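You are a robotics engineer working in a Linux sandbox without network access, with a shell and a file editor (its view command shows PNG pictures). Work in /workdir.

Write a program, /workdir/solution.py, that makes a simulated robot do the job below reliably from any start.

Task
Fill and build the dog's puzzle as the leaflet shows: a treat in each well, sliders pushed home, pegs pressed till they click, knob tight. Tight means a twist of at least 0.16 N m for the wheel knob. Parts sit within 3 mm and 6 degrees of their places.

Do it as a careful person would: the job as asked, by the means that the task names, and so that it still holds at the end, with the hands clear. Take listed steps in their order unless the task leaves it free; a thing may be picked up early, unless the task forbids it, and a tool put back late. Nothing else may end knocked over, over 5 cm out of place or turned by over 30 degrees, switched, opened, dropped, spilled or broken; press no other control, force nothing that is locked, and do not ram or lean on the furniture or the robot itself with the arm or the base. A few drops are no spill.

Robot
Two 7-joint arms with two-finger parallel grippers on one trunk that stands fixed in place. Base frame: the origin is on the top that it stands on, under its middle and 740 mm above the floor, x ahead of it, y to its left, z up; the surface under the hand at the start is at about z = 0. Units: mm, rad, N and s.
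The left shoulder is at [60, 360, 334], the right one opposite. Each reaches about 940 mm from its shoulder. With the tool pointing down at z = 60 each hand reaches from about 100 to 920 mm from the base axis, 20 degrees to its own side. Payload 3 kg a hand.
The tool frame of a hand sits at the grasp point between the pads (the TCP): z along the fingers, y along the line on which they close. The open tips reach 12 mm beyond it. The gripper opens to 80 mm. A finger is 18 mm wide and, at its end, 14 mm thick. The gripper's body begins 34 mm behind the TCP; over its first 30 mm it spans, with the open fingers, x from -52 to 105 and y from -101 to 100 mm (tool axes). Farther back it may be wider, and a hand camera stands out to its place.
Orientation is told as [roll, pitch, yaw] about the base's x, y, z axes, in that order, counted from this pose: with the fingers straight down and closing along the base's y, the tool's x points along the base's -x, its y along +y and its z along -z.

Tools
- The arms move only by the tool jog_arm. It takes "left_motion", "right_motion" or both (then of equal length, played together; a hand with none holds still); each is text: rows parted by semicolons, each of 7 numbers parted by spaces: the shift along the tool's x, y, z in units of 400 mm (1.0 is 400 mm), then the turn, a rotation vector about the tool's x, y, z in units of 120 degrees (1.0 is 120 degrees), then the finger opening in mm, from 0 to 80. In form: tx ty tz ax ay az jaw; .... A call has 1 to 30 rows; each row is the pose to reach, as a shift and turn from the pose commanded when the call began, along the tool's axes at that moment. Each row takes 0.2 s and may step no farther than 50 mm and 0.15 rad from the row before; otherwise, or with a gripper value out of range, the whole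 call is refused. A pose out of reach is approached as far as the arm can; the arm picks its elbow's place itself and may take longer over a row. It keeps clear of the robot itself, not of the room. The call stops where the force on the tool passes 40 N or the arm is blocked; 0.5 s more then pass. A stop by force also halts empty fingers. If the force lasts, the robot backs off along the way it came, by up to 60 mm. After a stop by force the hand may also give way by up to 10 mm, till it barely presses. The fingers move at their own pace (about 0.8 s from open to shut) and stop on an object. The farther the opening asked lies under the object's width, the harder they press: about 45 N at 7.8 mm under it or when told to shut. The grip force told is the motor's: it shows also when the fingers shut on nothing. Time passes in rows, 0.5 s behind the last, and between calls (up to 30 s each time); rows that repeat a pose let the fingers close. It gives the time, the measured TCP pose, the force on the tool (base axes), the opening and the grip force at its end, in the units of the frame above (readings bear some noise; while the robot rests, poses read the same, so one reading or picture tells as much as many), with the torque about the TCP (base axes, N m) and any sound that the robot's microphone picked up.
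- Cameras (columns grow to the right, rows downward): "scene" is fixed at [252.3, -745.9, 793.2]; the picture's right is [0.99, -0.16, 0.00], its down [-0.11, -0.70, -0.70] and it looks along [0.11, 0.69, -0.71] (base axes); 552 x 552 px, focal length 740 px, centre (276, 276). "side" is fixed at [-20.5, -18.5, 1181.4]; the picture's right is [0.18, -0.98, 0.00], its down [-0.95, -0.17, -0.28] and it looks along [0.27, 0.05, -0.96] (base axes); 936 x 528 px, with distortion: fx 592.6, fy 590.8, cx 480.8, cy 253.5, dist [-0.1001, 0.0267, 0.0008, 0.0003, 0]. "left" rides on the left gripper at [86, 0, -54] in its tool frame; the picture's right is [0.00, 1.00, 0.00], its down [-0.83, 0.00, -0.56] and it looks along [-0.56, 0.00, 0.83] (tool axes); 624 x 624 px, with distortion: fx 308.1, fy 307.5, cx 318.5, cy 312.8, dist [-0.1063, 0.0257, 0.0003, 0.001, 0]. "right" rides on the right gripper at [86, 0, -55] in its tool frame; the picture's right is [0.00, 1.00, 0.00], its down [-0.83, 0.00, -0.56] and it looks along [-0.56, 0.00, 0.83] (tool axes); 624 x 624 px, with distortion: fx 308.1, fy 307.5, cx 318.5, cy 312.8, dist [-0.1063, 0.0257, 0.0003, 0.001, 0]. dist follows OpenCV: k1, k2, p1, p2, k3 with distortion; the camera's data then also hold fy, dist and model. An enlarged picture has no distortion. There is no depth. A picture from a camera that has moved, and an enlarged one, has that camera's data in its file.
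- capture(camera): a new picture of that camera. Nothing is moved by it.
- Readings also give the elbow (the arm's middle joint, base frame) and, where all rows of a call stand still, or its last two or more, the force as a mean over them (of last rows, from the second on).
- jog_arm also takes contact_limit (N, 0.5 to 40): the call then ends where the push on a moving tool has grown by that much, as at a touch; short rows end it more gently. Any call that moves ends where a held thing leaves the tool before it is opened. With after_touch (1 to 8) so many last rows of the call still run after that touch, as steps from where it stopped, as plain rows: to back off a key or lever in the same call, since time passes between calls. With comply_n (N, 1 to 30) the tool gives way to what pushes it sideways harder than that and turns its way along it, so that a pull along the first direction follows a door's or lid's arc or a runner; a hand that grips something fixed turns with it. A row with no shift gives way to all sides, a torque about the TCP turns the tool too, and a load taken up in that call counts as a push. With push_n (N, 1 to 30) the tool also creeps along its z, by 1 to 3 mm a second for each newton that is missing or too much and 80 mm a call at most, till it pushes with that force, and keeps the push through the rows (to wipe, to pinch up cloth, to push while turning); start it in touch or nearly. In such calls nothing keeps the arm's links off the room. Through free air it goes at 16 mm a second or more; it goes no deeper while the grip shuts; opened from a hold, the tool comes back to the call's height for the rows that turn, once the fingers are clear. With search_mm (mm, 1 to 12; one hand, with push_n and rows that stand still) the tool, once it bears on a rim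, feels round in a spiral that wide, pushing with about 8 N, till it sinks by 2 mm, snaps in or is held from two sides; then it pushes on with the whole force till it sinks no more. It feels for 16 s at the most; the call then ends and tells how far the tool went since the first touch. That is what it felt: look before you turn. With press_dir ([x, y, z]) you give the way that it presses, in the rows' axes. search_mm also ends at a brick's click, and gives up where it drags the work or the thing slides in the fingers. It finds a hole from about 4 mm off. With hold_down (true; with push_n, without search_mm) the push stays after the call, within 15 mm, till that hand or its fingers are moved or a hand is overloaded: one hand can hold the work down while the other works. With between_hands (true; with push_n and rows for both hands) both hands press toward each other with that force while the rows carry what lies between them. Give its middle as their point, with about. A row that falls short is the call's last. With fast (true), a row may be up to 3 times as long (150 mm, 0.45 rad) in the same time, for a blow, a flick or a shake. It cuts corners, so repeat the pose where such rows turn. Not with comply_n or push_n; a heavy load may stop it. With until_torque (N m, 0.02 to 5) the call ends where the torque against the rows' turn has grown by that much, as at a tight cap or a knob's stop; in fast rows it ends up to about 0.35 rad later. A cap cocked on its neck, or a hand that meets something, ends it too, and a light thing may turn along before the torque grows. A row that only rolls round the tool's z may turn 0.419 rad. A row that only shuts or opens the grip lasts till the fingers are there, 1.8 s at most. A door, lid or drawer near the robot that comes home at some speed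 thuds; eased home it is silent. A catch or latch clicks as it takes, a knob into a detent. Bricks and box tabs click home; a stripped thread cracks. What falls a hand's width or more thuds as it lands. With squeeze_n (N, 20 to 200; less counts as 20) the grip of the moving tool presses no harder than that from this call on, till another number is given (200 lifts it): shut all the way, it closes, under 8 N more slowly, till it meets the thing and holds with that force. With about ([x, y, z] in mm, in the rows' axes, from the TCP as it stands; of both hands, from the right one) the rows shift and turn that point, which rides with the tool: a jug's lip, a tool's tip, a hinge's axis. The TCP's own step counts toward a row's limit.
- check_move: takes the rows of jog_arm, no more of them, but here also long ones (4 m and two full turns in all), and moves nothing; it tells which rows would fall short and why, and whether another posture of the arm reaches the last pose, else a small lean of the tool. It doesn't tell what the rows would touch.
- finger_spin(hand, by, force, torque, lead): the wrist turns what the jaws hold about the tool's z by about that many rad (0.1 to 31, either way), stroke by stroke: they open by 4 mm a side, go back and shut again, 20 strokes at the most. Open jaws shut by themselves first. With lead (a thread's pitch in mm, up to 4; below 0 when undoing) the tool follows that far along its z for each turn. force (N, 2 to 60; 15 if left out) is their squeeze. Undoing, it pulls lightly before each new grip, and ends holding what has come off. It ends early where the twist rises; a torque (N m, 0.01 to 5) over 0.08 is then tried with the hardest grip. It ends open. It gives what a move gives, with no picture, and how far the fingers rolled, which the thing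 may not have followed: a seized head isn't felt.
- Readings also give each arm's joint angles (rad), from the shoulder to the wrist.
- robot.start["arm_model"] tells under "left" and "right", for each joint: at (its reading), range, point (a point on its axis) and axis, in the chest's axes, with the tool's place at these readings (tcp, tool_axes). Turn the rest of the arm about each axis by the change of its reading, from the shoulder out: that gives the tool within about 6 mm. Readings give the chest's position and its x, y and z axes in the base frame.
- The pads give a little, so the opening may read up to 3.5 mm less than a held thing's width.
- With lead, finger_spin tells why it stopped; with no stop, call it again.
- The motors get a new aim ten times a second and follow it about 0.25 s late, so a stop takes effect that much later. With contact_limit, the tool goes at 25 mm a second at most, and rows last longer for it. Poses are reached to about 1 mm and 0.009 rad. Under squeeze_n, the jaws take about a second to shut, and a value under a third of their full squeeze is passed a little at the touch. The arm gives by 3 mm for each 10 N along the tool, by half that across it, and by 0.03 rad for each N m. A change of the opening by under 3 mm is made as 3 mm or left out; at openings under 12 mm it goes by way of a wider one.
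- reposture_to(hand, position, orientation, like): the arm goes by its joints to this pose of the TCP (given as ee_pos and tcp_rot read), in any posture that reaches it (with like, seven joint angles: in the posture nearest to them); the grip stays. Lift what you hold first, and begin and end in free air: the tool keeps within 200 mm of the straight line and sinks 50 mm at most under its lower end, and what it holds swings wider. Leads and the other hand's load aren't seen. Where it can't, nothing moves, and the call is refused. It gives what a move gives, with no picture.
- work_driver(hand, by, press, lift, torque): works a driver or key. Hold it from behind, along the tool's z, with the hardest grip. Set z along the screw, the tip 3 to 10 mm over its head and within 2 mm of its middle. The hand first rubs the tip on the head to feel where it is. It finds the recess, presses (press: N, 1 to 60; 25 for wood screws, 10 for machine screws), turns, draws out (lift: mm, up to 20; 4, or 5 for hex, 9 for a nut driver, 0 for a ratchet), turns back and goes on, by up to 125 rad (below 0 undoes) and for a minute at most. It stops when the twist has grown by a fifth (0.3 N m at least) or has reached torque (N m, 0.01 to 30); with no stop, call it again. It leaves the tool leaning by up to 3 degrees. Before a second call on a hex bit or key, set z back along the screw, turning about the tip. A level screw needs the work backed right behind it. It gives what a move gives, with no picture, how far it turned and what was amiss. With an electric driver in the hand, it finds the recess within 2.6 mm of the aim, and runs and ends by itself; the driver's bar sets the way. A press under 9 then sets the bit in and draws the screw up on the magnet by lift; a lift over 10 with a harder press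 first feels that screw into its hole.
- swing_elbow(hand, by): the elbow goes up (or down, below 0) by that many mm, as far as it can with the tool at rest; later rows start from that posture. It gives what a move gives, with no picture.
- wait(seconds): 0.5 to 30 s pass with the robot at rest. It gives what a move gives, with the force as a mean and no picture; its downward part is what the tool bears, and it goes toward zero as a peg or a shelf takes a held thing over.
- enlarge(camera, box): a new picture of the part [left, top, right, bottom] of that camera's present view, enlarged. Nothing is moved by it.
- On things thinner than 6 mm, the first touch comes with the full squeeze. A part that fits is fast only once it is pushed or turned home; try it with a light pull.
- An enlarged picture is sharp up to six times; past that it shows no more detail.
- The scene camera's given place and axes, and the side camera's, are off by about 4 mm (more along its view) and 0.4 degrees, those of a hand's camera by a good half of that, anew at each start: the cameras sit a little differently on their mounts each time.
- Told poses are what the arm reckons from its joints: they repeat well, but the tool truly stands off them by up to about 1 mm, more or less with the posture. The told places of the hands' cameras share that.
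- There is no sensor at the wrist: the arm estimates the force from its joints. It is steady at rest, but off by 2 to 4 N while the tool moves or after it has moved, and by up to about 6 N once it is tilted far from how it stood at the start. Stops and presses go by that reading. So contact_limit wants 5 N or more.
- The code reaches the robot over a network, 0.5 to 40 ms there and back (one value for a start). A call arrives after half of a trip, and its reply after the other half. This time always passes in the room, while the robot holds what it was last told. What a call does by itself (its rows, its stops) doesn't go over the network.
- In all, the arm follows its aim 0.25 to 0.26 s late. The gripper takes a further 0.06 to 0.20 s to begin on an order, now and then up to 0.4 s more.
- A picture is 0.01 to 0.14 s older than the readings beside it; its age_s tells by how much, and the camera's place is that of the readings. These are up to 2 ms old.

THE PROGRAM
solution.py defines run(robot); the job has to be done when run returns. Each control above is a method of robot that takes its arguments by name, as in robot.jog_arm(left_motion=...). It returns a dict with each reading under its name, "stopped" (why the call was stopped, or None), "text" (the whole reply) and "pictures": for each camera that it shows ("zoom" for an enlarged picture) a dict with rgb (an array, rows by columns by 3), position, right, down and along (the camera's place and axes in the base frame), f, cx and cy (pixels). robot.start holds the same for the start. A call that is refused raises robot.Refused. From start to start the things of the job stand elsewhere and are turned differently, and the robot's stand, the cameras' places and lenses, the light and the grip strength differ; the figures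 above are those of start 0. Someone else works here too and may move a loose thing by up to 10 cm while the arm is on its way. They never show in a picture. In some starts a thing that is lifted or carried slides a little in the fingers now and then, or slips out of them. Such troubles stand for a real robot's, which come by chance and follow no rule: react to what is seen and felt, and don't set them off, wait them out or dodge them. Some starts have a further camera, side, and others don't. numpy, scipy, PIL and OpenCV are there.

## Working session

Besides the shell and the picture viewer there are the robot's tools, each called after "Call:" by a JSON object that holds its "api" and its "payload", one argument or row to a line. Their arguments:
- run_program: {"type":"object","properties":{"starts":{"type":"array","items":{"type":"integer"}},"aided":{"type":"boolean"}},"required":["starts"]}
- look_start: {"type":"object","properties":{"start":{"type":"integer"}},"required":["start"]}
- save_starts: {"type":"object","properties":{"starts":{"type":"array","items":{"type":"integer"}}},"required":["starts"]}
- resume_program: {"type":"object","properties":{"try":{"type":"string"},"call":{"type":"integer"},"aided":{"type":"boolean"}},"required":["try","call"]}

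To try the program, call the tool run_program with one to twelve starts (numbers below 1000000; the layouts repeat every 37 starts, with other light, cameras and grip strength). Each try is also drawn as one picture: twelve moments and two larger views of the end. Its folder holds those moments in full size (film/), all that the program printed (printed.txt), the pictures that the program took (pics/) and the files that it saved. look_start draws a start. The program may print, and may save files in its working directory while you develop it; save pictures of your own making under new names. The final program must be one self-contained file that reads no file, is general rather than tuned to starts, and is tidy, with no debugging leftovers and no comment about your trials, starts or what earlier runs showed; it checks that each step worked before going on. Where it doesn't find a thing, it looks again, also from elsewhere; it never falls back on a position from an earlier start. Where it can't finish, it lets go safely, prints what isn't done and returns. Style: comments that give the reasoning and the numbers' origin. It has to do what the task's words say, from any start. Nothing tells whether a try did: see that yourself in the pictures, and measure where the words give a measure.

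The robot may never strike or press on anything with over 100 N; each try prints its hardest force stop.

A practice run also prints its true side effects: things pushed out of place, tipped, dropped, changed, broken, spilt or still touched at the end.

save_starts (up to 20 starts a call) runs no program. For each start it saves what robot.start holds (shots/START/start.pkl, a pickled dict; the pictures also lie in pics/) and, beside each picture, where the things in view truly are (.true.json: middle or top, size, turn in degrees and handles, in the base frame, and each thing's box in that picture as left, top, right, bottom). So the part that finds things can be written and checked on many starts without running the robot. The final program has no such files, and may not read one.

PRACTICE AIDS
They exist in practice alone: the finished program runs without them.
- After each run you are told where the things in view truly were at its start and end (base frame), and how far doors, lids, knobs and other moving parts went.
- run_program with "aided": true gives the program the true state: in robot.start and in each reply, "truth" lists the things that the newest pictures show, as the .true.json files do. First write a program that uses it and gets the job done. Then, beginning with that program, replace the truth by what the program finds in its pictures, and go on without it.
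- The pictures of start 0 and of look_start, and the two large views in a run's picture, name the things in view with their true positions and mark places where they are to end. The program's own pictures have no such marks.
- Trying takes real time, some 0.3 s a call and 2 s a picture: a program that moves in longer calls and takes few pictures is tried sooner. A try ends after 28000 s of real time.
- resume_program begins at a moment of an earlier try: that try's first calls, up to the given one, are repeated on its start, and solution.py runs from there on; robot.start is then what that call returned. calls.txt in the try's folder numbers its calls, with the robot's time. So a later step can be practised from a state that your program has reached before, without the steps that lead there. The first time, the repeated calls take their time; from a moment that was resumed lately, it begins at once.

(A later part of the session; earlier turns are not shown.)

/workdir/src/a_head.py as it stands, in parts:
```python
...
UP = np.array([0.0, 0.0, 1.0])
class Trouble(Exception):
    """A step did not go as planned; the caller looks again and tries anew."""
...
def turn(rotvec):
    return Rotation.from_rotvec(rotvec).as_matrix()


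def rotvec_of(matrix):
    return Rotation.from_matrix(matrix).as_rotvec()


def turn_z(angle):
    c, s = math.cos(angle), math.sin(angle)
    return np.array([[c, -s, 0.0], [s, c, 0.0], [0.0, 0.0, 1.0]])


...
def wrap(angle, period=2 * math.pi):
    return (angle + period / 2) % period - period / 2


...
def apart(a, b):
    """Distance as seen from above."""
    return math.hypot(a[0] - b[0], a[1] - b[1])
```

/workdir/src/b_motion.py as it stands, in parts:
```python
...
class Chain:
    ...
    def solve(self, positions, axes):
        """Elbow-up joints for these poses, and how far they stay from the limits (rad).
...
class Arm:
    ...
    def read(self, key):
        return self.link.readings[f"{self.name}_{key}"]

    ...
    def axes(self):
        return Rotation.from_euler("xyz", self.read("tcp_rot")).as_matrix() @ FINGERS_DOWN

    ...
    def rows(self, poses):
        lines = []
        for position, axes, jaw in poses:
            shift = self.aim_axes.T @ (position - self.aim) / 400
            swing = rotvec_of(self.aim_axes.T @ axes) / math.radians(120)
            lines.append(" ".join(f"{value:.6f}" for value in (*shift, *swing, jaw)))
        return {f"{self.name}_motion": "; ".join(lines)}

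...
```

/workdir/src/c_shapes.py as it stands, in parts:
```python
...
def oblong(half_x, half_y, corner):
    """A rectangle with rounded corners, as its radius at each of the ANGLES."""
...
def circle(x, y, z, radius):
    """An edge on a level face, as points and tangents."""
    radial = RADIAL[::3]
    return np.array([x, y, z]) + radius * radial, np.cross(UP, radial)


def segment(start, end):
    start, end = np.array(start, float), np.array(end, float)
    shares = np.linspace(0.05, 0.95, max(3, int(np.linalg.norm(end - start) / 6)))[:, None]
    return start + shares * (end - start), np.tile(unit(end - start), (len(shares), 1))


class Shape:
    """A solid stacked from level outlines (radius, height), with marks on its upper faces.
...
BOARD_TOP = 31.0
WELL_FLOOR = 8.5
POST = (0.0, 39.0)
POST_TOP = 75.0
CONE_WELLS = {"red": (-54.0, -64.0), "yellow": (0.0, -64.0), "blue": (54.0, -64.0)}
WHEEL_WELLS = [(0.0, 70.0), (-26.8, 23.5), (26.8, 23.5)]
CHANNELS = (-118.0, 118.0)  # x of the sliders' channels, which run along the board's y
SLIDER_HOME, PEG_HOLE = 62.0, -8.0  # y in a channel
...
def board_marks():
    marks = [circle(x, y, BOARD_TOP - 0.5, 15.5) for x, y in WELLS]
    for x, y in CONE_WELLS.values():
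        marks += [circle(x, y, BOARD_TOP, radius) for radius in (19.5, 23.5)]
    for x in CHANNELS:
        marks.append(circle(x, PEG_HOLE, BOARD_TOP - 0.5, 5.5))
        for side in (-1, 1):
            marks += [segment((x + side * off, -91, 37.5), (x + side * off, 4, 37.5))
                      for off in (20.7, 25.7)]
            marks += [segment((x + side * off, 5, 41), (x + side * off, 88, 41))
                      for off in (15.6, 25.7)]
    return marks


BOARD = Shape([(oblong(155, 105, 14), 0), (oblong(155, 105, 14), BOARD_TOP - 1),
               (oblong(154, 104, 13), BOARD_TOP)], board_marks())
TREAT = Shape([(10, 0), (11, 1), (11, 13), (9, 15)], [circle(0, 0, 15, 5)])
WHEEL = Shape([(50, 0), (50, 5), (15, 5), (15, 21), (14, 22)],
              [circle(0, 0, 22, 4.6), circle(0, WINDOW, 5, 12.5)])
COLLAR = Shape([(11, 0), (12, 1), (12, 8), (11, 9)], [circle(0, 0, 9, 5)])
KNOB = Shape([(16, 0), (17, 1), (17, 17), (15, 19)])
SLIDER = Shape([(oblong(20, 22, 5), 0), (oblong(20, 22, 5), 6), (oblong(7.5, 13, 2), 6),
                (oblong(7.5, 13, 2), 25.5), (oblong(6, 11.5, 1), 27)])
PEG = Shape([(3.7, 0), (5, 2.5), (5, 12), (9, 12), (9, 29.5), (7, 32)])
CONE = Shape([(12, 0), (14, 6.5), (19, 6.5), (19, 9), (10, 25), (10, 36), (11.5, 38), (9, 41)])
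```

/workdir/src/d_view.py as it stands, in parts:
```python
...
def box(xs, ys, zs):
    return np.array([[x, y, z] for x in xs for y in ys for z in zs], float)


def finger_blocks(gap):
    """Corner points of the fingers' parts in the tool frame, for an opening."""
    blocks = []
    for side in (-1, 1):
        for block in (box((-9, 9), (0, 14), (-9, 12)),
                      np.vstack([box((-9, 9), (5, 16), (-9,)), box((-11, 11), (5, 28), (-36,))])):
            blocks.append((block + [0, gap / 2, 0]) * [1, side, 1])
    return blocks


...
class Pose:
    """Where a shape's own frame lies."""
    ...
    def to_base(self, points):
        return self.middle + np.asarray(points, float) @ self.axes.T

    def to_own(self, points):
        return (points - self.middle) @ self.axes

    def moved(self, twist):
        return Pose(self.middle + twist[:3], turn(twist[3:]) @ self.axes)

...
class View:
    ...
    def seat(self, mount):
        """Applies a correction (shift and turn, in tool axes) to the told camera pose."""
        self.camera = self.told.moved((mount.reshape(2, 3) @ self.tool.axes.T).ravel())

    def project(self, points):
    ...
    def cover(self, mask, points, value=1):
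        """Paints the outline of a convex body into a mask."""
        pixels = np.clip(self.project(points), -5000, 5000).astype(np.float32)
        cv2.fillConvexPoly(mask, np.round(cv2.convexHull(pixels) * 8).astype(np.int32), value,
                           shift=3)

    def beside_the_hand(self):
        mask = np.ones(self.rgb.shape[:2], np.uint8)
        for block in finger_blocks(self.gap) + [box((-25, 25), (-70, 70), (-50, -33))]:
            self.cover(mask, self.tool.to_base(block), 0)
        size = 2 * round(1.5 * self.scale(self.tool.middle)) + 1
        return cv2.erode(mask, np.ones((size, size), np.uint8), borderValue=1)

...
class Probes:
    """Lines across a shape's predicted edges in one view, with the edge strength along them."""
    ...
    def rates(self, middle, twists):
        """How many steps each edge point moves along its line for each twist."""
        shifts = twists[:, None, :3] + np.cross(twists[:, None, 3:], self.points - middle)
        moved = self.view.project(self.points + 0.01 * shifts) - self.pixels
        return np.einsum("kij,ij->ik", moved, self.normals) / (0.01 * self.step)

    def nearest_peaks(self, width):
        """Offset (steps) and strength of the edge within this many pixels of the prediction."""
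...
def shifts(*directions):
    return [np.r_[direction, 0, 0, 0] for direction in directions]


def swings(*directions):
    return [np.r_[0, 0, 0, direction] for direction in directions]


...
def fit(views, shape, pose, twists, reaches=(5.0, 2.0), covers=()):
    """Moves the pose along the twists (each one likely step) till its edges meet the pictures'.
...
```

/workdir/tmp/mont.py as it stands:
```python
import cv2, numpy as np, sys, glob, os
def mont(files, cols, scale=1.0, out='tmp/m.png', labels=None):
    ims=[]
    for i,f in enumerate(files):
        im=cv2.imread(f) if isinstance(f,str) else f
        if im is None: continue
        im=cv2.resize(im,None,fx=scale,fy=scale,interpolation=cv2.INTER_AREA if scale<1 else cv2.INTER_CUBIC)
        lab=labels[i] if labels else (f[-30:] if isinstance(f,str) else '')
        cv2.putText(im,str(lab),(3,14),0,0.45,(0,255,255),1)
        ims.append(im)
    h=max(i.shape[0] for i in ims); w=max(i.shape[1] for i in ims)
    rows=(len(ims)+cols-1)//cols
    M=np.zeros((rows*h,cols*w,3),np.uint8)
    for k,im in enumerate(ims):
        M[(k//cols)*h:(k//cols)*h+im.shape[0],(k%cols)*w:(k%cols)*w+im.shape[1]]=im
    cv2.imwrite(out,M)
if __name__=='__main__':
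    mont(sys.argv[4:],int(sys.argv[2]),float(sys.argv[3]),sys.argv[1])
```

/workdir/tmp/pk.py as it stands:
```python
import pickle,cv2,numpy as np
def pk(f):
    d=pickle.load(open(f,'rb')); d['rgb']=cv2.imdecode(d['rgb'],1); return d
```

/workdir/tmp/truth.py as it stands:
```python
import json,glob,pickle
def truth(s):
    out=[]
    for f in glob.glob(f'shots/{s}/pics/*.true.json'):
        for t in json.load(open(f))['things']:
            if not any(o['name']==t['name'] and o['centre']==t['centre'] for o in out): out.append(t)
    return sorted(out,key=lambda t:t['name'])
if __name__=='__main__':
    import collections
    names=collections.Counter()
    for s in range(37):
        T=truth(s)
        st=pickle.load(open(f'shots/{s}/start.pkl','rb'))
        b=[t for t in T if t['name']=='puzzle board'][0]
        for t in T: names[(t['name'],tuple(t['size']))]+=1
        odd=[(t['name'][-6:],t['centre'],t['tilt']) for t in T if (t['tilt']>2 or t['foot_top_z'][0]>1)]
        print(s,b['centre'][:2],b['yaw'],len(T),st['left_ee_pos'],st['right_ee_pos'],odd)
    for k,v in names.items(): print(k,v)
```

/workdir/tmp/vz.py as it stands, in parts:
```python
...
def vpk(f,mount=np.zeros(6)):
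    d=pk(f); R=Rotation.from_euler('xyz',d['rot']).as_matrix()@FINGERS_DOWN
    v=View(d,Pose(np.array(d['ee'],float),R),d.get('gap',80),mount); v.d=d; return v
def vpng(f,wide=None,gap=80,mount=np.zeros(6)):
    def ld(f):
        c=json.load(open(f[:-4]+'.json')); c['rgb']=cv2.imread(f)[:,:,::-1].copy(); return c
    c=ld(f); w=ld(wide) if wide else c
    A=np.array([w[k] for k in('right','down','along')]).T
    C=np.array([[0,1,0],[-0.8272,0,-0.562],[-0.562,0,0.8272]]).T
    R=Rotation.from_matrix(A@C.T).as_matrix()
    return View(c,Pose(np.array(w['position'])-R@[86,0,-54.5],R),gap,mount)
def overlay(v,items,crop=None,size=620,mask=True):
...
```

View /workdir/tmp/m1.png

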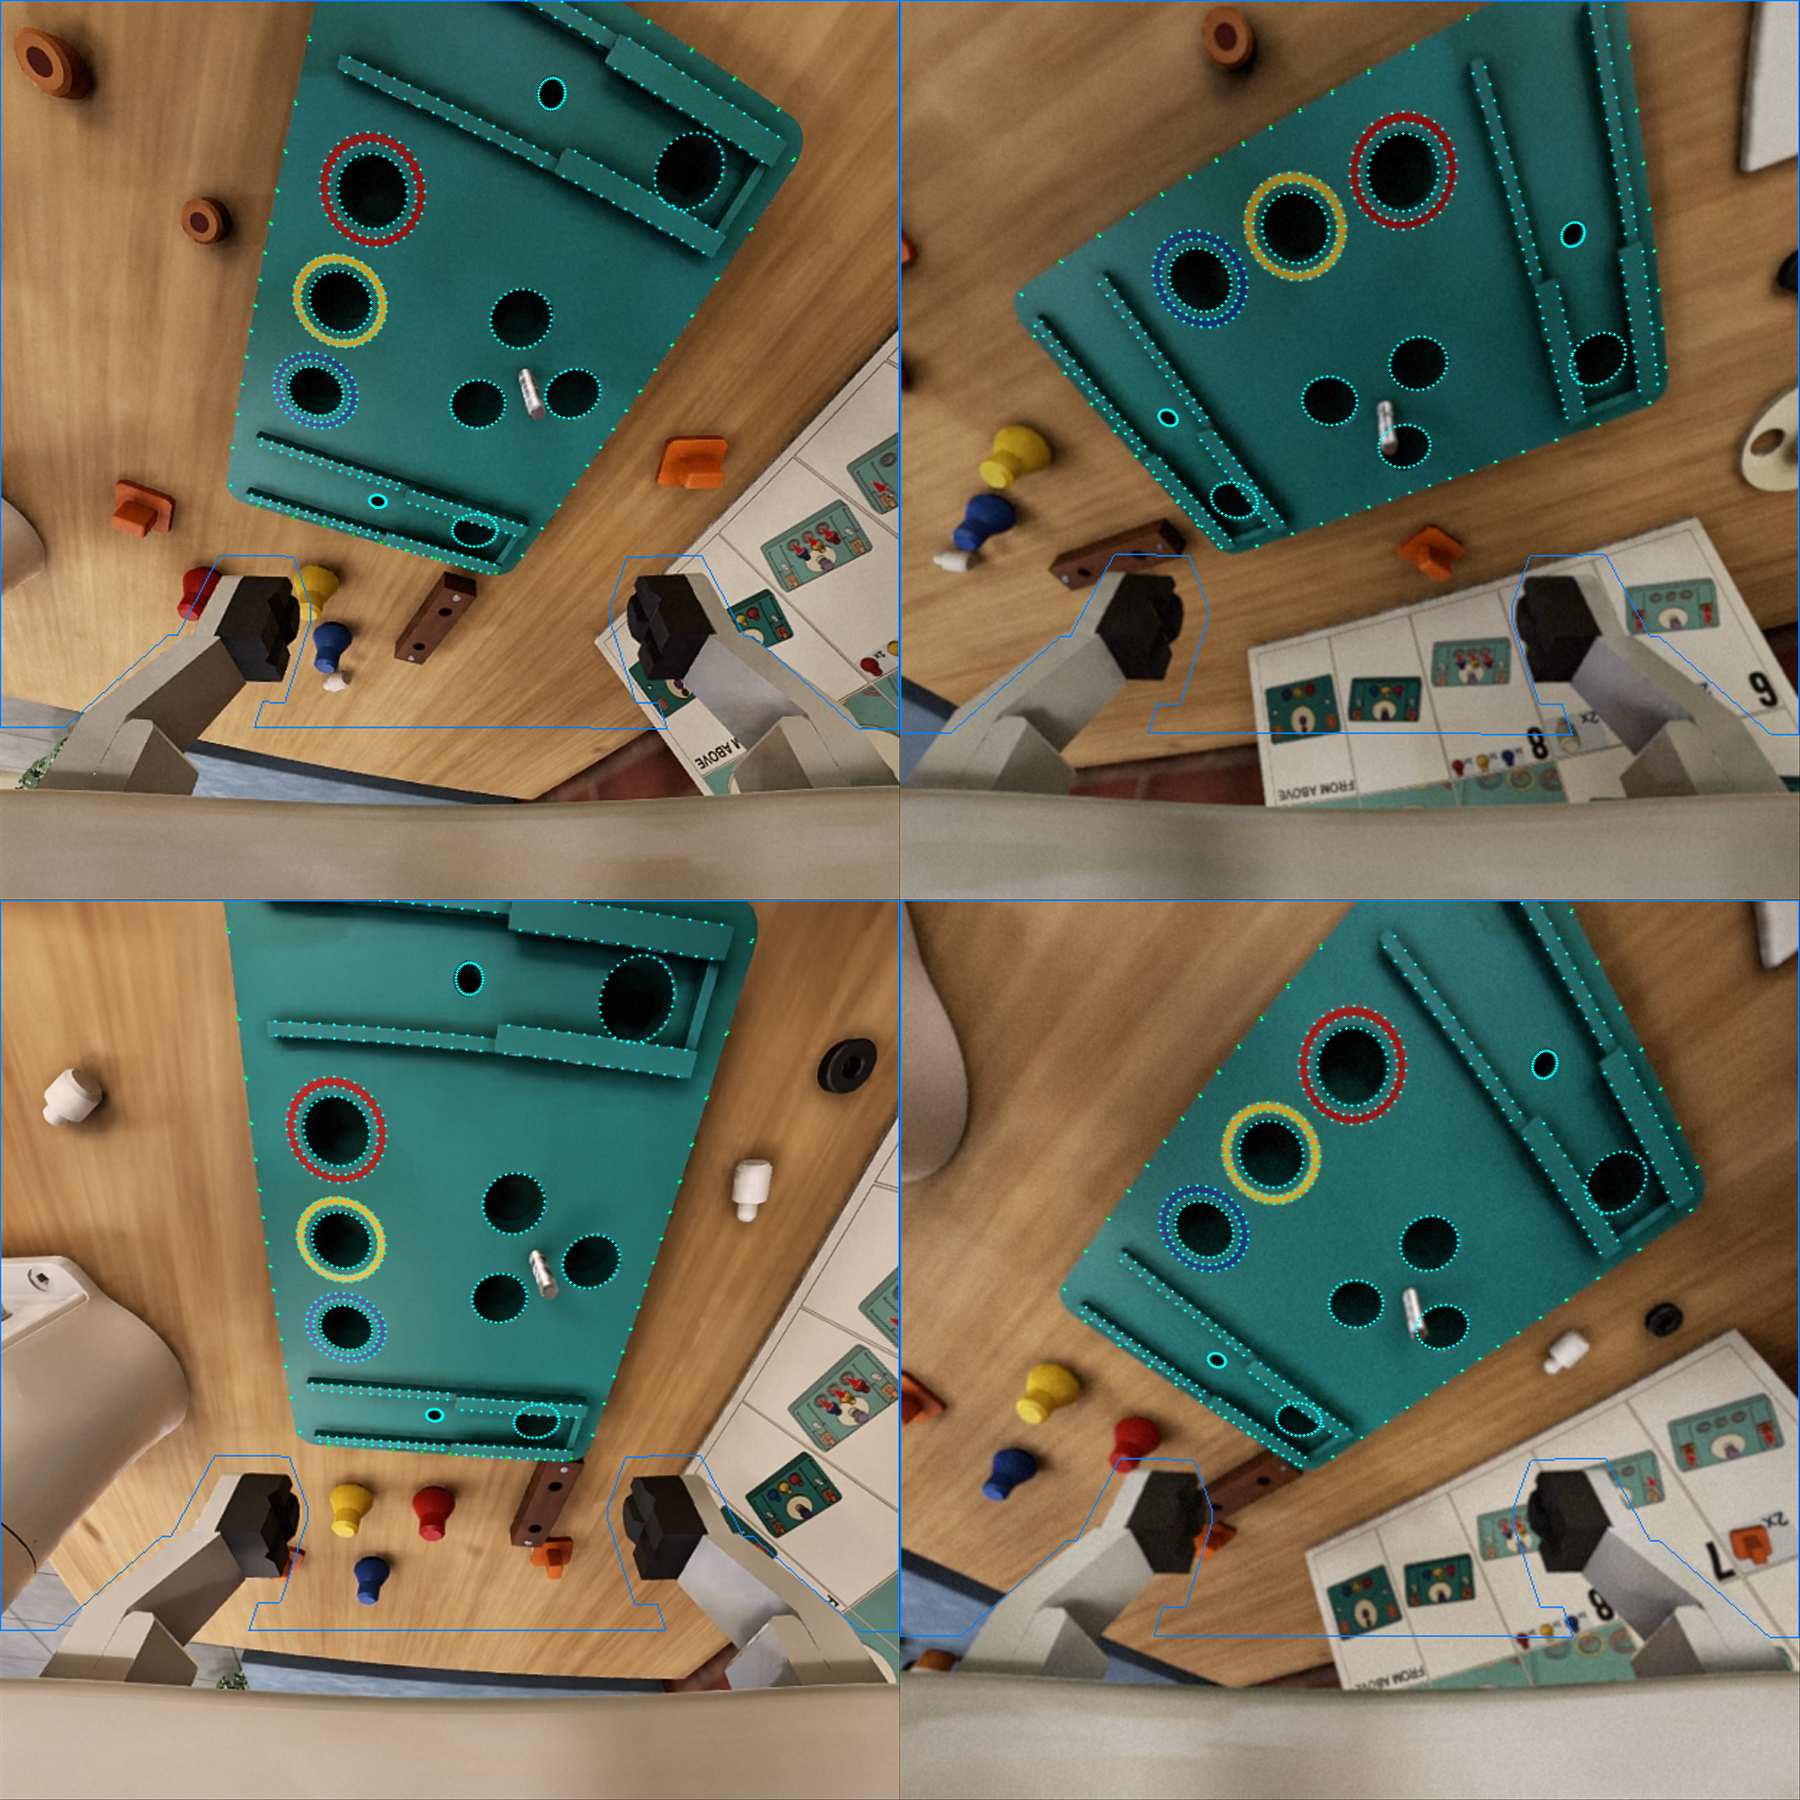

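```bash
cd /workdir; python3 - <<'E'
s=open('src/d_view.py').read()
s=s.replace("""        for block in finger_blocks(self.gap) + [box((-25, 25), (-70, 70), (-50, -33))]:
            self.cover(mask, self.tool.to_base(block), 0)
""","""        for block in finger_blocks(self.gap):
            self.cover(mask, self.tool.to_base(block), 0)
        mask[max(0, int(self.project(self.tool.to_base([22, 40, -34]))[1])):] = 0  # the palm
""")
s=s.replace("box((-9, 9), (0, 14), (-9, 12))","box((-9, 9), (0.5, 14), (-9, 11.5))").replace("np.vstack([box((-9, 9), (5, 16), (-9,)), box((-11, 11), (5, 28), (-36,))])","np.vstack([box((-9, 9), (6, 16), (-9,)), box((-11, 11), (12, 28), (-36,))])")
s+='''def calibrate(views, board):
    """The error of a camera's mount, and the board's pose, from views of the board.

    Seen at several yaws of the hand, an error of the mount swings round with the hand while
    the board stays, so the two can be told apart.
    """
    matches = []
    for view in views:
        view.seat(np.zeros(6))
        freedom = shifts(*4 * np.eye(3)) + swings(*0.015 * np.eye(3))
        pose, score = fit([view], BOARD, board, freedom, (9.0, 3.0))
        if score > 0.45:
            probes = Probes(view, BOARD, pose, 1.5)
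            offsets, weights = probes.nearest_peaks(1.2)
            found = probes.pixels + (offsets * probes.step)[:, None] * probes.normals
            matches.append((view, probes.own, probes.normals, found, np.sqrt(weights)))
    if len(matches) < 3:
        raise Trouble("the board is not seen well enough to calibrate the camera")

    def placed(values):
        return board.moved(np.r_[values[6:8], 0, 0, 0, values[8]])

    def misses(values):
        parts = [values[:6] / np.repeat([2.5, 0.004], 3)]  # the size of error that is stated
        for view, own, normals, found, weights in matches:
            view.seat(values[:6])
            away = view.project(placed(values).to_base(own)) - found
            parts.append(weights * np.einsum("ij,ij->i", away, normals))
        return np.concatenate(parts)

    scale = np.r_[np.repeat([1, 0.004], 3), 1, 1, 0.004]
    values = least_squares(misses, np.zeros(9), x_scale=scale, loss="soft_l1").x
    for view in views:
        view.seat(values[:6])
    return values[:6], placed(values)


'''
open('src/d_view.py','w').write(s)
E
cat > tmp/t2.py <<'E'
exec(open('tmp/vz.py').read())
SETS=[('010',7),('010',11),('010',17),('010',19),('011',2),('011',9),('011',20),('011',24)]
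marks=board_marks(); rows=[[] for m in marks]; mounts={}
for run,s in SETS:
    T=[t for t in truth(s) if t['name']=='puzzle board'][0]
    p=Pose(np.array([*T['centre'][:2],BOARD_TOP/2]),turn_z(math.radians(T['yaw'])))
    for H in 'LR':
        vs=[vpk(f'runs/{run}_start{s}/c{H}{k}.pkl') for k in range(3)]
        t=time.time(); m,b=calibrate(vs,p); t=time.time()-t; mounts[s,H]=m
        out=[]
        for v in vs+[vpk(f'runs/{run}_start{s}/s{H}0.pkl',m)]:
            q,sc=fit([v],BOARD,b,shifts(2*X,2*Y)+swings(.01*Z),(3,)); out.append('%4.1f %4.1f %5.2f (%.2f)'%(*(q.middle-b.middle)[:2],np.degrees(q.yaw-b.yaw),sc))
        print(s,H,np.round(m[:3],1),np.round(np.degrees(m[3:]),2),'board',np.round((b.middle-p.middle)[:2],1),round(math.degrees(wrap(b.yaw-p.yaw)),2),'|',' '.join(out),round(t,2))
        for v in vs:
            q,sc=fit([v],BOARD,b,shifts(X,Y,Z)+swings(.004*Z,.004*X,.004*Y),(2,))
            pr=Probes(v,BOARD,q,1.5); off,w=pr.nearest_peaks(1.5)
            J=pr.rates(q.middle,np.array(shifts(*q.axes.T)))
            for k,(P,Tn) in enumerate(marks):
                d=np.linalg.norm(pr.own[:,None]-(P-BOARD_TOP/2*UP)[None],axis=2); sel=d.min(1)<1e-6
                if not sel.any(): continue
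                c=P.mean(0); rad=np.cross(Tn[d.argmin(1)[sel]],UP)
                rows[k].append(np.c_[J[sel],(J[sel]*rad).sum(1),off[sel],w[sel]])
pickle.dump(mounts,open('tmp/mounts.pkl','wb'))
for k,(P,Tn) in enumerate(marks):
    A=np.vstack(rows[k]); w=A[:,5]; circ=len(P)==32
    M=A[:,:4] if circ else A[:,[0,2]]
    x=np.linalg.solve((M.T*w)@M+1e-3*np.eye(M.shape[1]),(M.T*w)@A[:,4])
    print('circ' if circ else 'line',np.round(P.mean(0),1),round(np.linalg.norm(P[0]-P.mean(0)),1) if circ else '',np.round(x,2),round(w.mean(),2))
v=vpk('runs/016_start0/p4.pkl');z=vpk('runs/016_start0/p4z.pkl');print(v.told,z.told,z.centre,z.focal)
E
python3 tmp/t2.py
```

```text
7 L [-0.2 -1.4  1.8] [-0.32 -0.12  0.02] board [-0.8 -0.9] 0.47 | -0.0  0.0 -0.00 (0.85) -0.0 -0.0 -0.01 (0.83)  0.1  0.0  0.02 (0.79)  0.0  0.3  0.06 (0.77) 0.31
7 R [-0.6  3.   0.9] [ 0.09 -0.07 -0.02] board [ 0.5 -0.9] 0.22 |  0.0 -0.0 -0.02 (0.71) -0.0 -0.0  0.01 (0.72)  0.1 -0.0 -0.03 (0.71)  2.2 -1.2  0.00 (0.62) 0.22
11 L [-2.5  1.2  1.3] [-0.13 -0.3  -0.05] board [0.  0.9] -0.26 |  0.1  0.2  0.01 (0.79) -0.2 -0.2 -0.04 (0.78)  0.2 -0.1 -0.03 (0.77)  0.7  2.4  0.67 (0.73) 0.27
11 R [ 3.4 -0.6  0.2] [-0.03 -0.25 -0.05] board [-0.5 -1. ] -0.27 |  0.1  0.2  0.04 (0.70)  0.0 -0.5 -0.10 (0.69) -0.1  0.2 -0.04 (0.67)  1.4  0.2  0.08 (0.61) 0.27
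17 L [-2.  -0.9  0.3] [ 0.09 -0.31  0.04] board [0.6 1.1] 0.08 |  0.0  0.1  0.06 (0.77) -0.1  0.0  0.01 (0.79)  0.0 -0.0 -0.07 (0.76)  0.6 -0.8  0.91 (0.65) 0.33
17 R [-2.7 -0.   3.9] [ 0.02 -0.31 -0.  ] board [-0.5 -0.5] 0.4 | -0.0  0.1 -0.04 (0.72)  0.0  0.1  0.03 (0.72) -0.0 -0.0 -0.01 (0.68) -2.9  0.1  0.24 (0.64) 0.33
19 L [ 2.  -0.9 -1.7] [-0.08 -0.25  0.08] board [ 1.4 -0.2] -0.11 | -0.1 -0.1  0.06 (0.84)  0.3  0.1  0.01 (0.86) -0.3  0.0 -0.05 (0.79) -0.0  0.1 -0.05 (0.77) 0.28
19 R [ 2.1 -1.5 -3.4] [ 0.09 -0.43  0.04] board [-0.5  0.5] -0.29 | -0.0 -0.0 -0.01 (0.84)  0.0  0.0  0.02 (0.82)  0.0 -0.0 -0.02 (0.78)  1.3 -3.2 -0.04 (0.84) 0.3
2 L [ 2.2 -1.9 -2.8] [0.02 0.04 0.02] board [-0.1 -0.4] 0.42 | -0.0 -0.0 -0.06 (0.84) -0.0 -0.0 -0.01 (0.81)  0.1  0.0  0.07 (0.77)  0.5  1.7  0.15 (0.74) 0.22
2 R [-0.9  2.9  0.5] [ 0.17 -0.24 -0.03] board [-1.7  0.8] 0.22 |  0.1 -0.0  0.04 (0.71) -0.2 -0.0 -0.05 (0.67)  0.1  0.1  0.04 (0.65)  0.9 -0.6 -0.28 (0.58) 0.27
9 L [-2.7  2.   2.7] [ 0.17 -0.15 -0.1 ] board [-0.2 -0.2] 0.08 | -0.1 -0.1 -0.09 (0.80)  0.1 -0.1  0.05 (0.80) -0.0  0.1  0.03 (0.80) -0.1 -0.3 -0.12 (0.75) 0.28
9 R [ 3.2 -0.9 -1. ] [ 0.17 -0.32  0.03] board [-0.2 -2.1] 0.01 |  0.0  0.1  0.09 (0.74)  0.1 -0.1 -0.07 (0.73) -0.1  0.1 -0.02 (0.71)  1.2 -1.1 -0.52 (0.73) 0.28
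20 L [ 0.4 -0.4 -0. ] [ 0.08  0.09 -0.02] board [0.7 0.3] -0.14 |  0.0 -0.0 -0.03 (0.85) -0.1 -0.0 -0.04 (0.81)  0.0 -0.0  0.06 (0.80) -1.1  0.3  0.53 (0.80) 0.28
20 R [ 1.8 -1.1 -1.3] [-0.01 -0.43 -0.01] board [-0.8  0.5] 0.01 |  0.1 -0.0  0.05 (0.72) -0.2  0.0 -0.03 (0.73)  0.1  0.0 -0.04 (0.69)  1.3 -0.4  0.12 (0.65) 0.3
24 L [ 0.7  0.3 -2.4] [ 0.   -0.35 -0.03] board [1.1 0.5] -0.06 |  0.1 -0.0  0.01 (0.83) -0.1  0.2 -0.04 (0.80) -0.0 -0.2  0.04 (0.81)  0.3  0.9 -0.10 (0.76) 0.31
24 R [ 3.2 -0.3 -0.2] [ 0.05 -0.14 -0.01] board [-0.8 -0.3] -0.09 |  0.1  0.1  0.00 (0.78) -0.0 -0.2 -0.03 (0.78) -0.0  0.1 -0.01 (0.74)  0.2 -0.5  0.15 (0.67) 0.29
circ [ 0.  70.  30.5] 15.5 [ 0.01  0.56 -0.16 -0.32] 0.8
circ [-26.8  23.5  30.5] 15.5 [-0.03  0.6  -0.12 -0.38] 0.81
circ [26.8 23.5 30.5] 15.5 [ 0.03  0.57  0.01 -0.37] 0.81
circ [-118.    62.    30.5] 15.5 [-0.03  0.08 -0.27 -0.4 ] 0.64
circ [118.   62.   30.5] 15.5 [ 0.02  0.08 -0.14 -0.4 ] 0.65
circ [-54.  -64.   30.5] 15.5 [-0.   -0.08 -0.15 -0.42] 0.77
circ [  0.  -64.   30.5] 15.5 [-0.01 -0.07 -0.23 -0.41] 0.83
circ [ 54.  -64.   30.5] 15.5 [-0.   -0.08 -0.15 -0.31] 0.84
circ [-54. -64.  31.] 19.5 [-0.01 -0.1  -0.03 -0.09] 0.97
circ [-54. -64.  31.] 23.5 [ 0.   -0.12  0.14 -0.13] 0.97
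circ [ -0. -64.  31.] 19.5 [ 0.   -0.16 -0.23 -0.64] 0.77
circ [ -0. -64.  31.] 23.5 [ 0.01 -0.07  0.16  0.53] 0.86
circ [ 54. -64.  31.] 19.5 [ 0.05 -0.08 -0.07  0.16] 0.82
circ [ 54. -64.  31.] 23.5 [ 0.03 -0.09  0.16 -0.28] 0.94
circ [-118.    -8.    30.5] 5.5 [-0.01 -0.28  0.1  -0.62] 0.73
line [-138.7  -43.5   37.5]  [0.22 0.07] 0.96
line [-143.7  -43.5   37.5]  [0.92 2.44] 0.52
line [-133.6   46.5   41. ]  [ 0.23 -0.44] 0.82
line [-143.7   46.5   41. ]  [0.28 0.98] 0.77
line [-97.3 -43.5  37.5]  [0.05 0.52] 0.8
line [-92.3 -43.5  37.5]  [ 0.27 -0.26] 0.92
line [-102.4   46.5   41. ]  [-0.12  0.25] 0.88
line [-92.3  46.5  41. ]  [ 0.32 -0.15] 0.89
circ [118.   -8.   30.5] 5.5 [-0.02 -0.27  0.13 -0.62] 0.74
line [ 97.3 -43.5  37.5]  [0.02 0.31] 0.81
line [ 92.3 -43.5  37.5]  [-0.25 -0.3 ] 0.93
line [102.4  46.5  41. ]  [0.14 0.17] 0.9
line [92.3 46.5 41. ]  [-0.34 -0.22] 0.88
line [138.7 -43.5  37.5]  [-0.3   0.18] 0.96
line [143.7 -43.5  37.5]  [-0.86  2.38] 0.52
line [133.6  46.5  41. ]  [-0.45 -0.11] 0.84
line [143.7  46.5  41. ]  [-0.33  1.14] 0.72
Pose(middle=array([ 437.8, -469.6,  221.1]), axes=array([[ 6.000e-04,  9.617e-01, -2.741e-01],
       [ 1.000e+00, -9.000e-04, -1.200e-03],
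       [-1.300e-03, -2.741e-01, -9.617e-01]])) Pose(middle=array([ 437.8, -469.6,  221.1]), axes=array([[ 6.000e-04,  9.618e-01, -2.739e-01],
       [ 1.000e+00, -9.000e-04, -1.200e-03],
       [-1.300e-03, -2.739e-01, -9.618e-01]])) [ 318.7 -161.8] [1121.7 1121.7]
```

```bash
cd /workdir; cat > tmp/t3.py <<'E'
exec(open('tmp/vz.py').read())
SETS=[('010',7),('010',11),('010',17),('010',19),('011',2),('011',9),('011',20),('011',24)]
D=dict(hx=155.,hy=105.,post=39.5,wr=31.,well=15.1,wz=30.5,cx=54.,cy=-64.,r1=19.4,r2=23.5,ch=118.,sy=62.,py=-8.,ph=5.,ri=20.6,ro=25.5,rz=37.6,li=15.6,lo=25.5,lz=41.)
def build(D):
    g=type('G',(),D); W=[(g.wr*math.sin(a),g.post+g.wr*math.cos(a)) for a in(0,2.0944,-2.0944)]+[(-g.ch,g.sy),(g.ch,g.sy)]+[(k*g.cx,g.cy) for k in(-1,0,1)]
    marks=[circle(x,y,g.wz,g.well) for x,y in W]
    for x,y in W[5:]: marks+=[circle(x,y,31,r) for r in(g.r1,g.r2)]
    for x in(-g.ch,g.ch):
        marks.append(circle(x,g.py,g.wz,g.ph))
        for s in(-1,1):
            marks+=[segment((x+s*o,-91,g.rz),(x+s*o,4,g.rz)) for o in(g.ri,g.ro)]+[segment((x+s*o,5,g.lz),(x+s*o,88,g.lz)) for o in(g.li,g.lo)]
    return Shape([(oblong(g.hx,g.hy,14),0),(oblong(g.hx,g.hy,14),30),(oblong(g.hx-1,g.hy-1,13),31)],marks)
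V={}
for run,s in SETS:
    T=[t for t in truth(s) if t['name']=='puzzle board'][0]
    for H in 'LR': V[s,H]=[vpk(f'runs/{run}_start{s}/c{H}{k}.pkl') for k in range(3)],Pose(np.array([*T['centre'][:2],BOARD_TOP/2]),turn_z(math.radians(T['yaw'])))
keys=list(D)
for it in range(3):
    BOARD=build(D); dP=[]
    for k in keys:
        E=dict(D); E[k]+=0.05; dP.append((build(E).points-BOARD.points)/0.05)
    dP=np.array(dP); N=np.zeros((len(keys),)*2); b=np.zeros(len(keys)); ms=[]; db=[]
    from scipy.spatial import cKDTree
    tree=cKDTree(BOARD.points)
    for key,(vs,p) in V.items():
        m,q=calibrate(vs,p); ms.append(m); db.append(p.to_own(q.middle))
        A=[];Bm=[];r=[];W=[]
        for v in vs:
            pr=Probes(v,BOARD,q,1.5); off,w=pr.nearest_peaks(1.2); idx=tree.query(pr.own)[1]
            A.append(np.stack([((v.project(q.to_base(pr.own+0.01*d[idx]))-pr.pixels)*pr.normals).sum(1)/0.01 for d in dP],1))
            cols=[]
            for j in range(6):
                e=np.zeros(6); e[j]=1e-4; v.seat(m+e); cols.append(((v.project(pr.points)-pr.pixels)*pr.normals).sum(1)/1e-4*(2.5 if j<3 else 0.004)); v.seat(m)
            Bm.append(np.c_[np.stack(cols,1),pr.rates(q.middle,np.array(shifts(10*X,10*Y)+swings(0.1*Z)))*pr.step]); r.append(off*pr.step); W.append(w)
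        A,Bm,r,W=np.vstack(A),np.vstack(Bm),np.concatenate(r),np.concatenate(W)
        K=np.linalg.inv((Bm.T*W)@Bm+np.eye(9)); AB=(A.T*W)@Bm
        N+=(A.T*W)@A-AB@K@AB.T; b+=(A.T*W)@r-AB@K@((Bm.T*W)@r-np.r_[m/np.repeat([2.5,.004],3),0,0,0])
    x=np.linalg.solve(N+np.eye(len(keys))*20,b)
    for k,d in zip(keys,x): D[k]=round(D[k]+d,2)
    ms=np.array(ms); print(D); print('mount mean',np.round(ms.mean(0)[:3],2),np.round(np.degrees(ms.mean(0)[3:]),2),'sd',np.round(ms.std(0)[:3],2),np.round(np.degrees(ms.std(0)[3:]),2),'board',np.round(np.mean(db,0),2))
E
python3 tmp/t3.py
```

```text
{'hx': np.float64(155.08), 'hy': np.float64(105.24), 'post': np.float64(39.77), 'wr': np.float64(30.95), 'well': np.float64(15.0), 'wz': np.float64(30.25), 'cx': np.float64(53.93), 'cy': np.float64(-63.97), 'r1': np.float64(19.31), 'r2': np.float64(23.51), 'ch': np.float64(117.8), 'sy': np.float64(62.17), 'py': np.float64(-8.11), 'ph': np.float64(4.76), 'ri': np.float64(20.56), 'ro': np.float64(25.91), 'rz': np.float64(37.44), 'li': np.float64(15.32), 'lo': np.float64(25.95), 'lz': np.float64(40.62)}
mount mean [ 0.57 -0.05  0.  ] [ 0.02 -0.25 -0.01] sd [2.1  1.42 1.9 ] [0.12 0.15 0.04] board [ 0.02 -0.01  0.  ]
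{'hx': np.float64(155.19), 'hy': np.float64(105.37), 'post': np.float64(39.88), 'wr': np.float64(30.95), 'well': np.float64(14.98), 'wz': np.float64(30.22), 'cx': np.float64(53.94), 'cy': np.float64(-63.99), 'r1': np.float64(19.31), 'r2': np.float64(23.52), 'ch': np.float64(117.8), 'sy': np.float64(62.27), 'py': np.float64(-8.14), 'ph': np.float64(4.7), 'ri': np.float64(20.56), 'ro': np.float64(25.97), 'rz': np.float64(37.5), 'li': np.float64(15.26), 'lo': np.float64(26.02), 'lz': np.float64(40.62)}
mount mean [ 0.26 -0.08  0.24] [ 0.01 -0.2  -0.01] sd [2.09 1.33 1.88] [0.1  0.14 0.05] board [ 0.01 -0.03  0.  ]
{'hx': np.float64(155.31), 'hy': np.float64(105.47), 'post': np.float64(39.93), 'wr': np.float64(30.97), 'well': np.float64(14.98), 'wz': np.float64(30.22), 'cx': np.float64(53.97), 'cy': np.float64(-64.02), 'r1': np.float64(19.32), 'r2': np.float64(23.54), 'ch': np.float64(117.86), 'sy': np.float64(62.34), 'py': np.float64(-8.14), 'ph': np.float64(4.69), 'ri': np.float64(20.57), 'ro': np.float64(25.99), 'rz': np.float64(37.54), 'li': np.float64(15.25), 'lo': np.float64(26.04), 'lz': np.float64(40.64)}
mount mean [ 0.24 -0.1   0.16] [ 0.01 -0.19 -0.01] sd [2.09 1.31 1.89] [0.1  0.14 0.05] board [ 0.02 -0.05  0.  ]
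```

```bash
cd /workdir; python3 - <<'E'
s=open('src/c_shapes.py').read()
s=s.replace("POST = (0.0, 39.0)","POST = (0.0, 40.0)").replace("[(0.0, 70.0), (-26.8, 23.5), (26.8, 23.5)]","[(0.0, 71.0), (-26.8, 24.5), (26.8, 24.5)]")
s=s.replace("circle(x, y, BOARD_TOP - 0.5, 15.5)","circle(x, y, BOARD_TOP - 0.8, 15)").replace("(19.5, 23.5)","(19.3, 23.5)").replace("circle(x, PEG_HOLE, BOARD_TOP - 0.5, 5.5)","circle(x, PEG_HOLE, BOARD_TOP - 0.8, 4.8)")
s=s.replace("(20.7, 25.7)","(20.6, 26)").replace("(15.6, 25.7)","(15.3, 26)").replace("5, 41), (x + side * off, 88, 41)","5, 40.6), (x + side * off, 88, 40.6)").replace("BOARD_TOP - 1),\n               (oblong(154, 104, 13), BOARD_TOP)]","BOARD_TOP - 0.6),\n               (oblong(154.5, 104.5, 13.5), BOARD_TOP)]")
open('src/c_shapes.py','w').write(s)
E
cat > tmp/t4.py <<'E'
exec(open('tmp/vz.py').read())
def lying(yaw): return turn_z(yaw)@turn([0,-math.pi/2,0])   # own -z (shank) along yaw
def up(xy,S,yaw=0): return Pose(np.array([*xy,S.height/2]),turn_z(math.radians(yaw)))
P='runs/004_start0/pics/%03d_zoom.png'
cases=[(25,SLIDER,up((378,-194),SLIDER,78)),(31,SLIDER,up((378,-194),SLIDER,78)),(27,PEG,Pose(np.array([350,-259,9.]),lying(-0.778))),(33,PEG,Pose(np.array([350,-259,9.]),lying(-0.778))),
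(34,CONE,up((538,-207),CONE)),(32,CONE,up((555,-332),CONE)),(37,WHEEL,up((479,261),WHEEL,-86)),(43,WHEEL,up((479,261),WHEEL,-86)),(44,COLLAR,up((575,531),COLLAR)),(39,KNOB,up((594,396.5),KNOB)),(45,KNOB,up((594,396.5),KNOB)),(46,TREAT,up((479,378),TREAT))]
if __name__=='__main__':
  ims=[]
  for n,S,p in cases:
    v=vpng(P%n); t=time.time()
    q,sc=fit([v],S,p,shifts(4*X,4*Y,2*Z)+swings(.05*Z,.01*X,.01*Y),(9,3)); print(n,np.round(q.middle-p.middle,1),np.round(np.degrees(rotvec_of(q.axes@p.axes.T)),1),round(sc,2),round(time.time()-t,2))
    ims.append(overlay(v,[(S,q)],crop=1.25,size=500,mask=False))
  mont(ims,4,1,'tmp/m1.png')
E
python3 tmp/t4.py
```

```text
25 [ 4.7  3.1 -1.4] [ 0.6 -0.6  0. ] 0.73 0.03
31 [3.2 4.2 0. ] [-0.4 -0.1  0.1] 0.66 0.02
27 [5.1 1.9 2.1] [ 0.5  0.8 -2.1] 0.79 0.02
33 [0.4 2.6 3.5] [-0.   0.5 -1.8] 0.79 0.02
34 [-1.   2.6  3.6] [-0.8  1.5 -5.1] 0.53 0.02
32 [-0.1  3.   2.1] [1.2 2.2 1.2] 0.48 0.02
37 [-1.6 -0.4  7.6] [-0.2 -0.2 -1.6] 0.63 0.03
43 [-4.5 -0.6  3.8] [-0.5 -0.5  0.5] 0.59 0.03
44 [-1.9 -1.6 -0.6] [-0.  -0.2  0.6] 0.87 0.02
39 [-0.2 -3.3  0.3] [0.2 0.5 0. ] 0.72 0.02
45 [-4.  -3.1  1.2] [-0.1 -0.6 -4.2] 0.72 0.02
46 [-2.7 -2.8 -0. ] [-0.3 -0.3 -2.6] 0.85 0.02
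```

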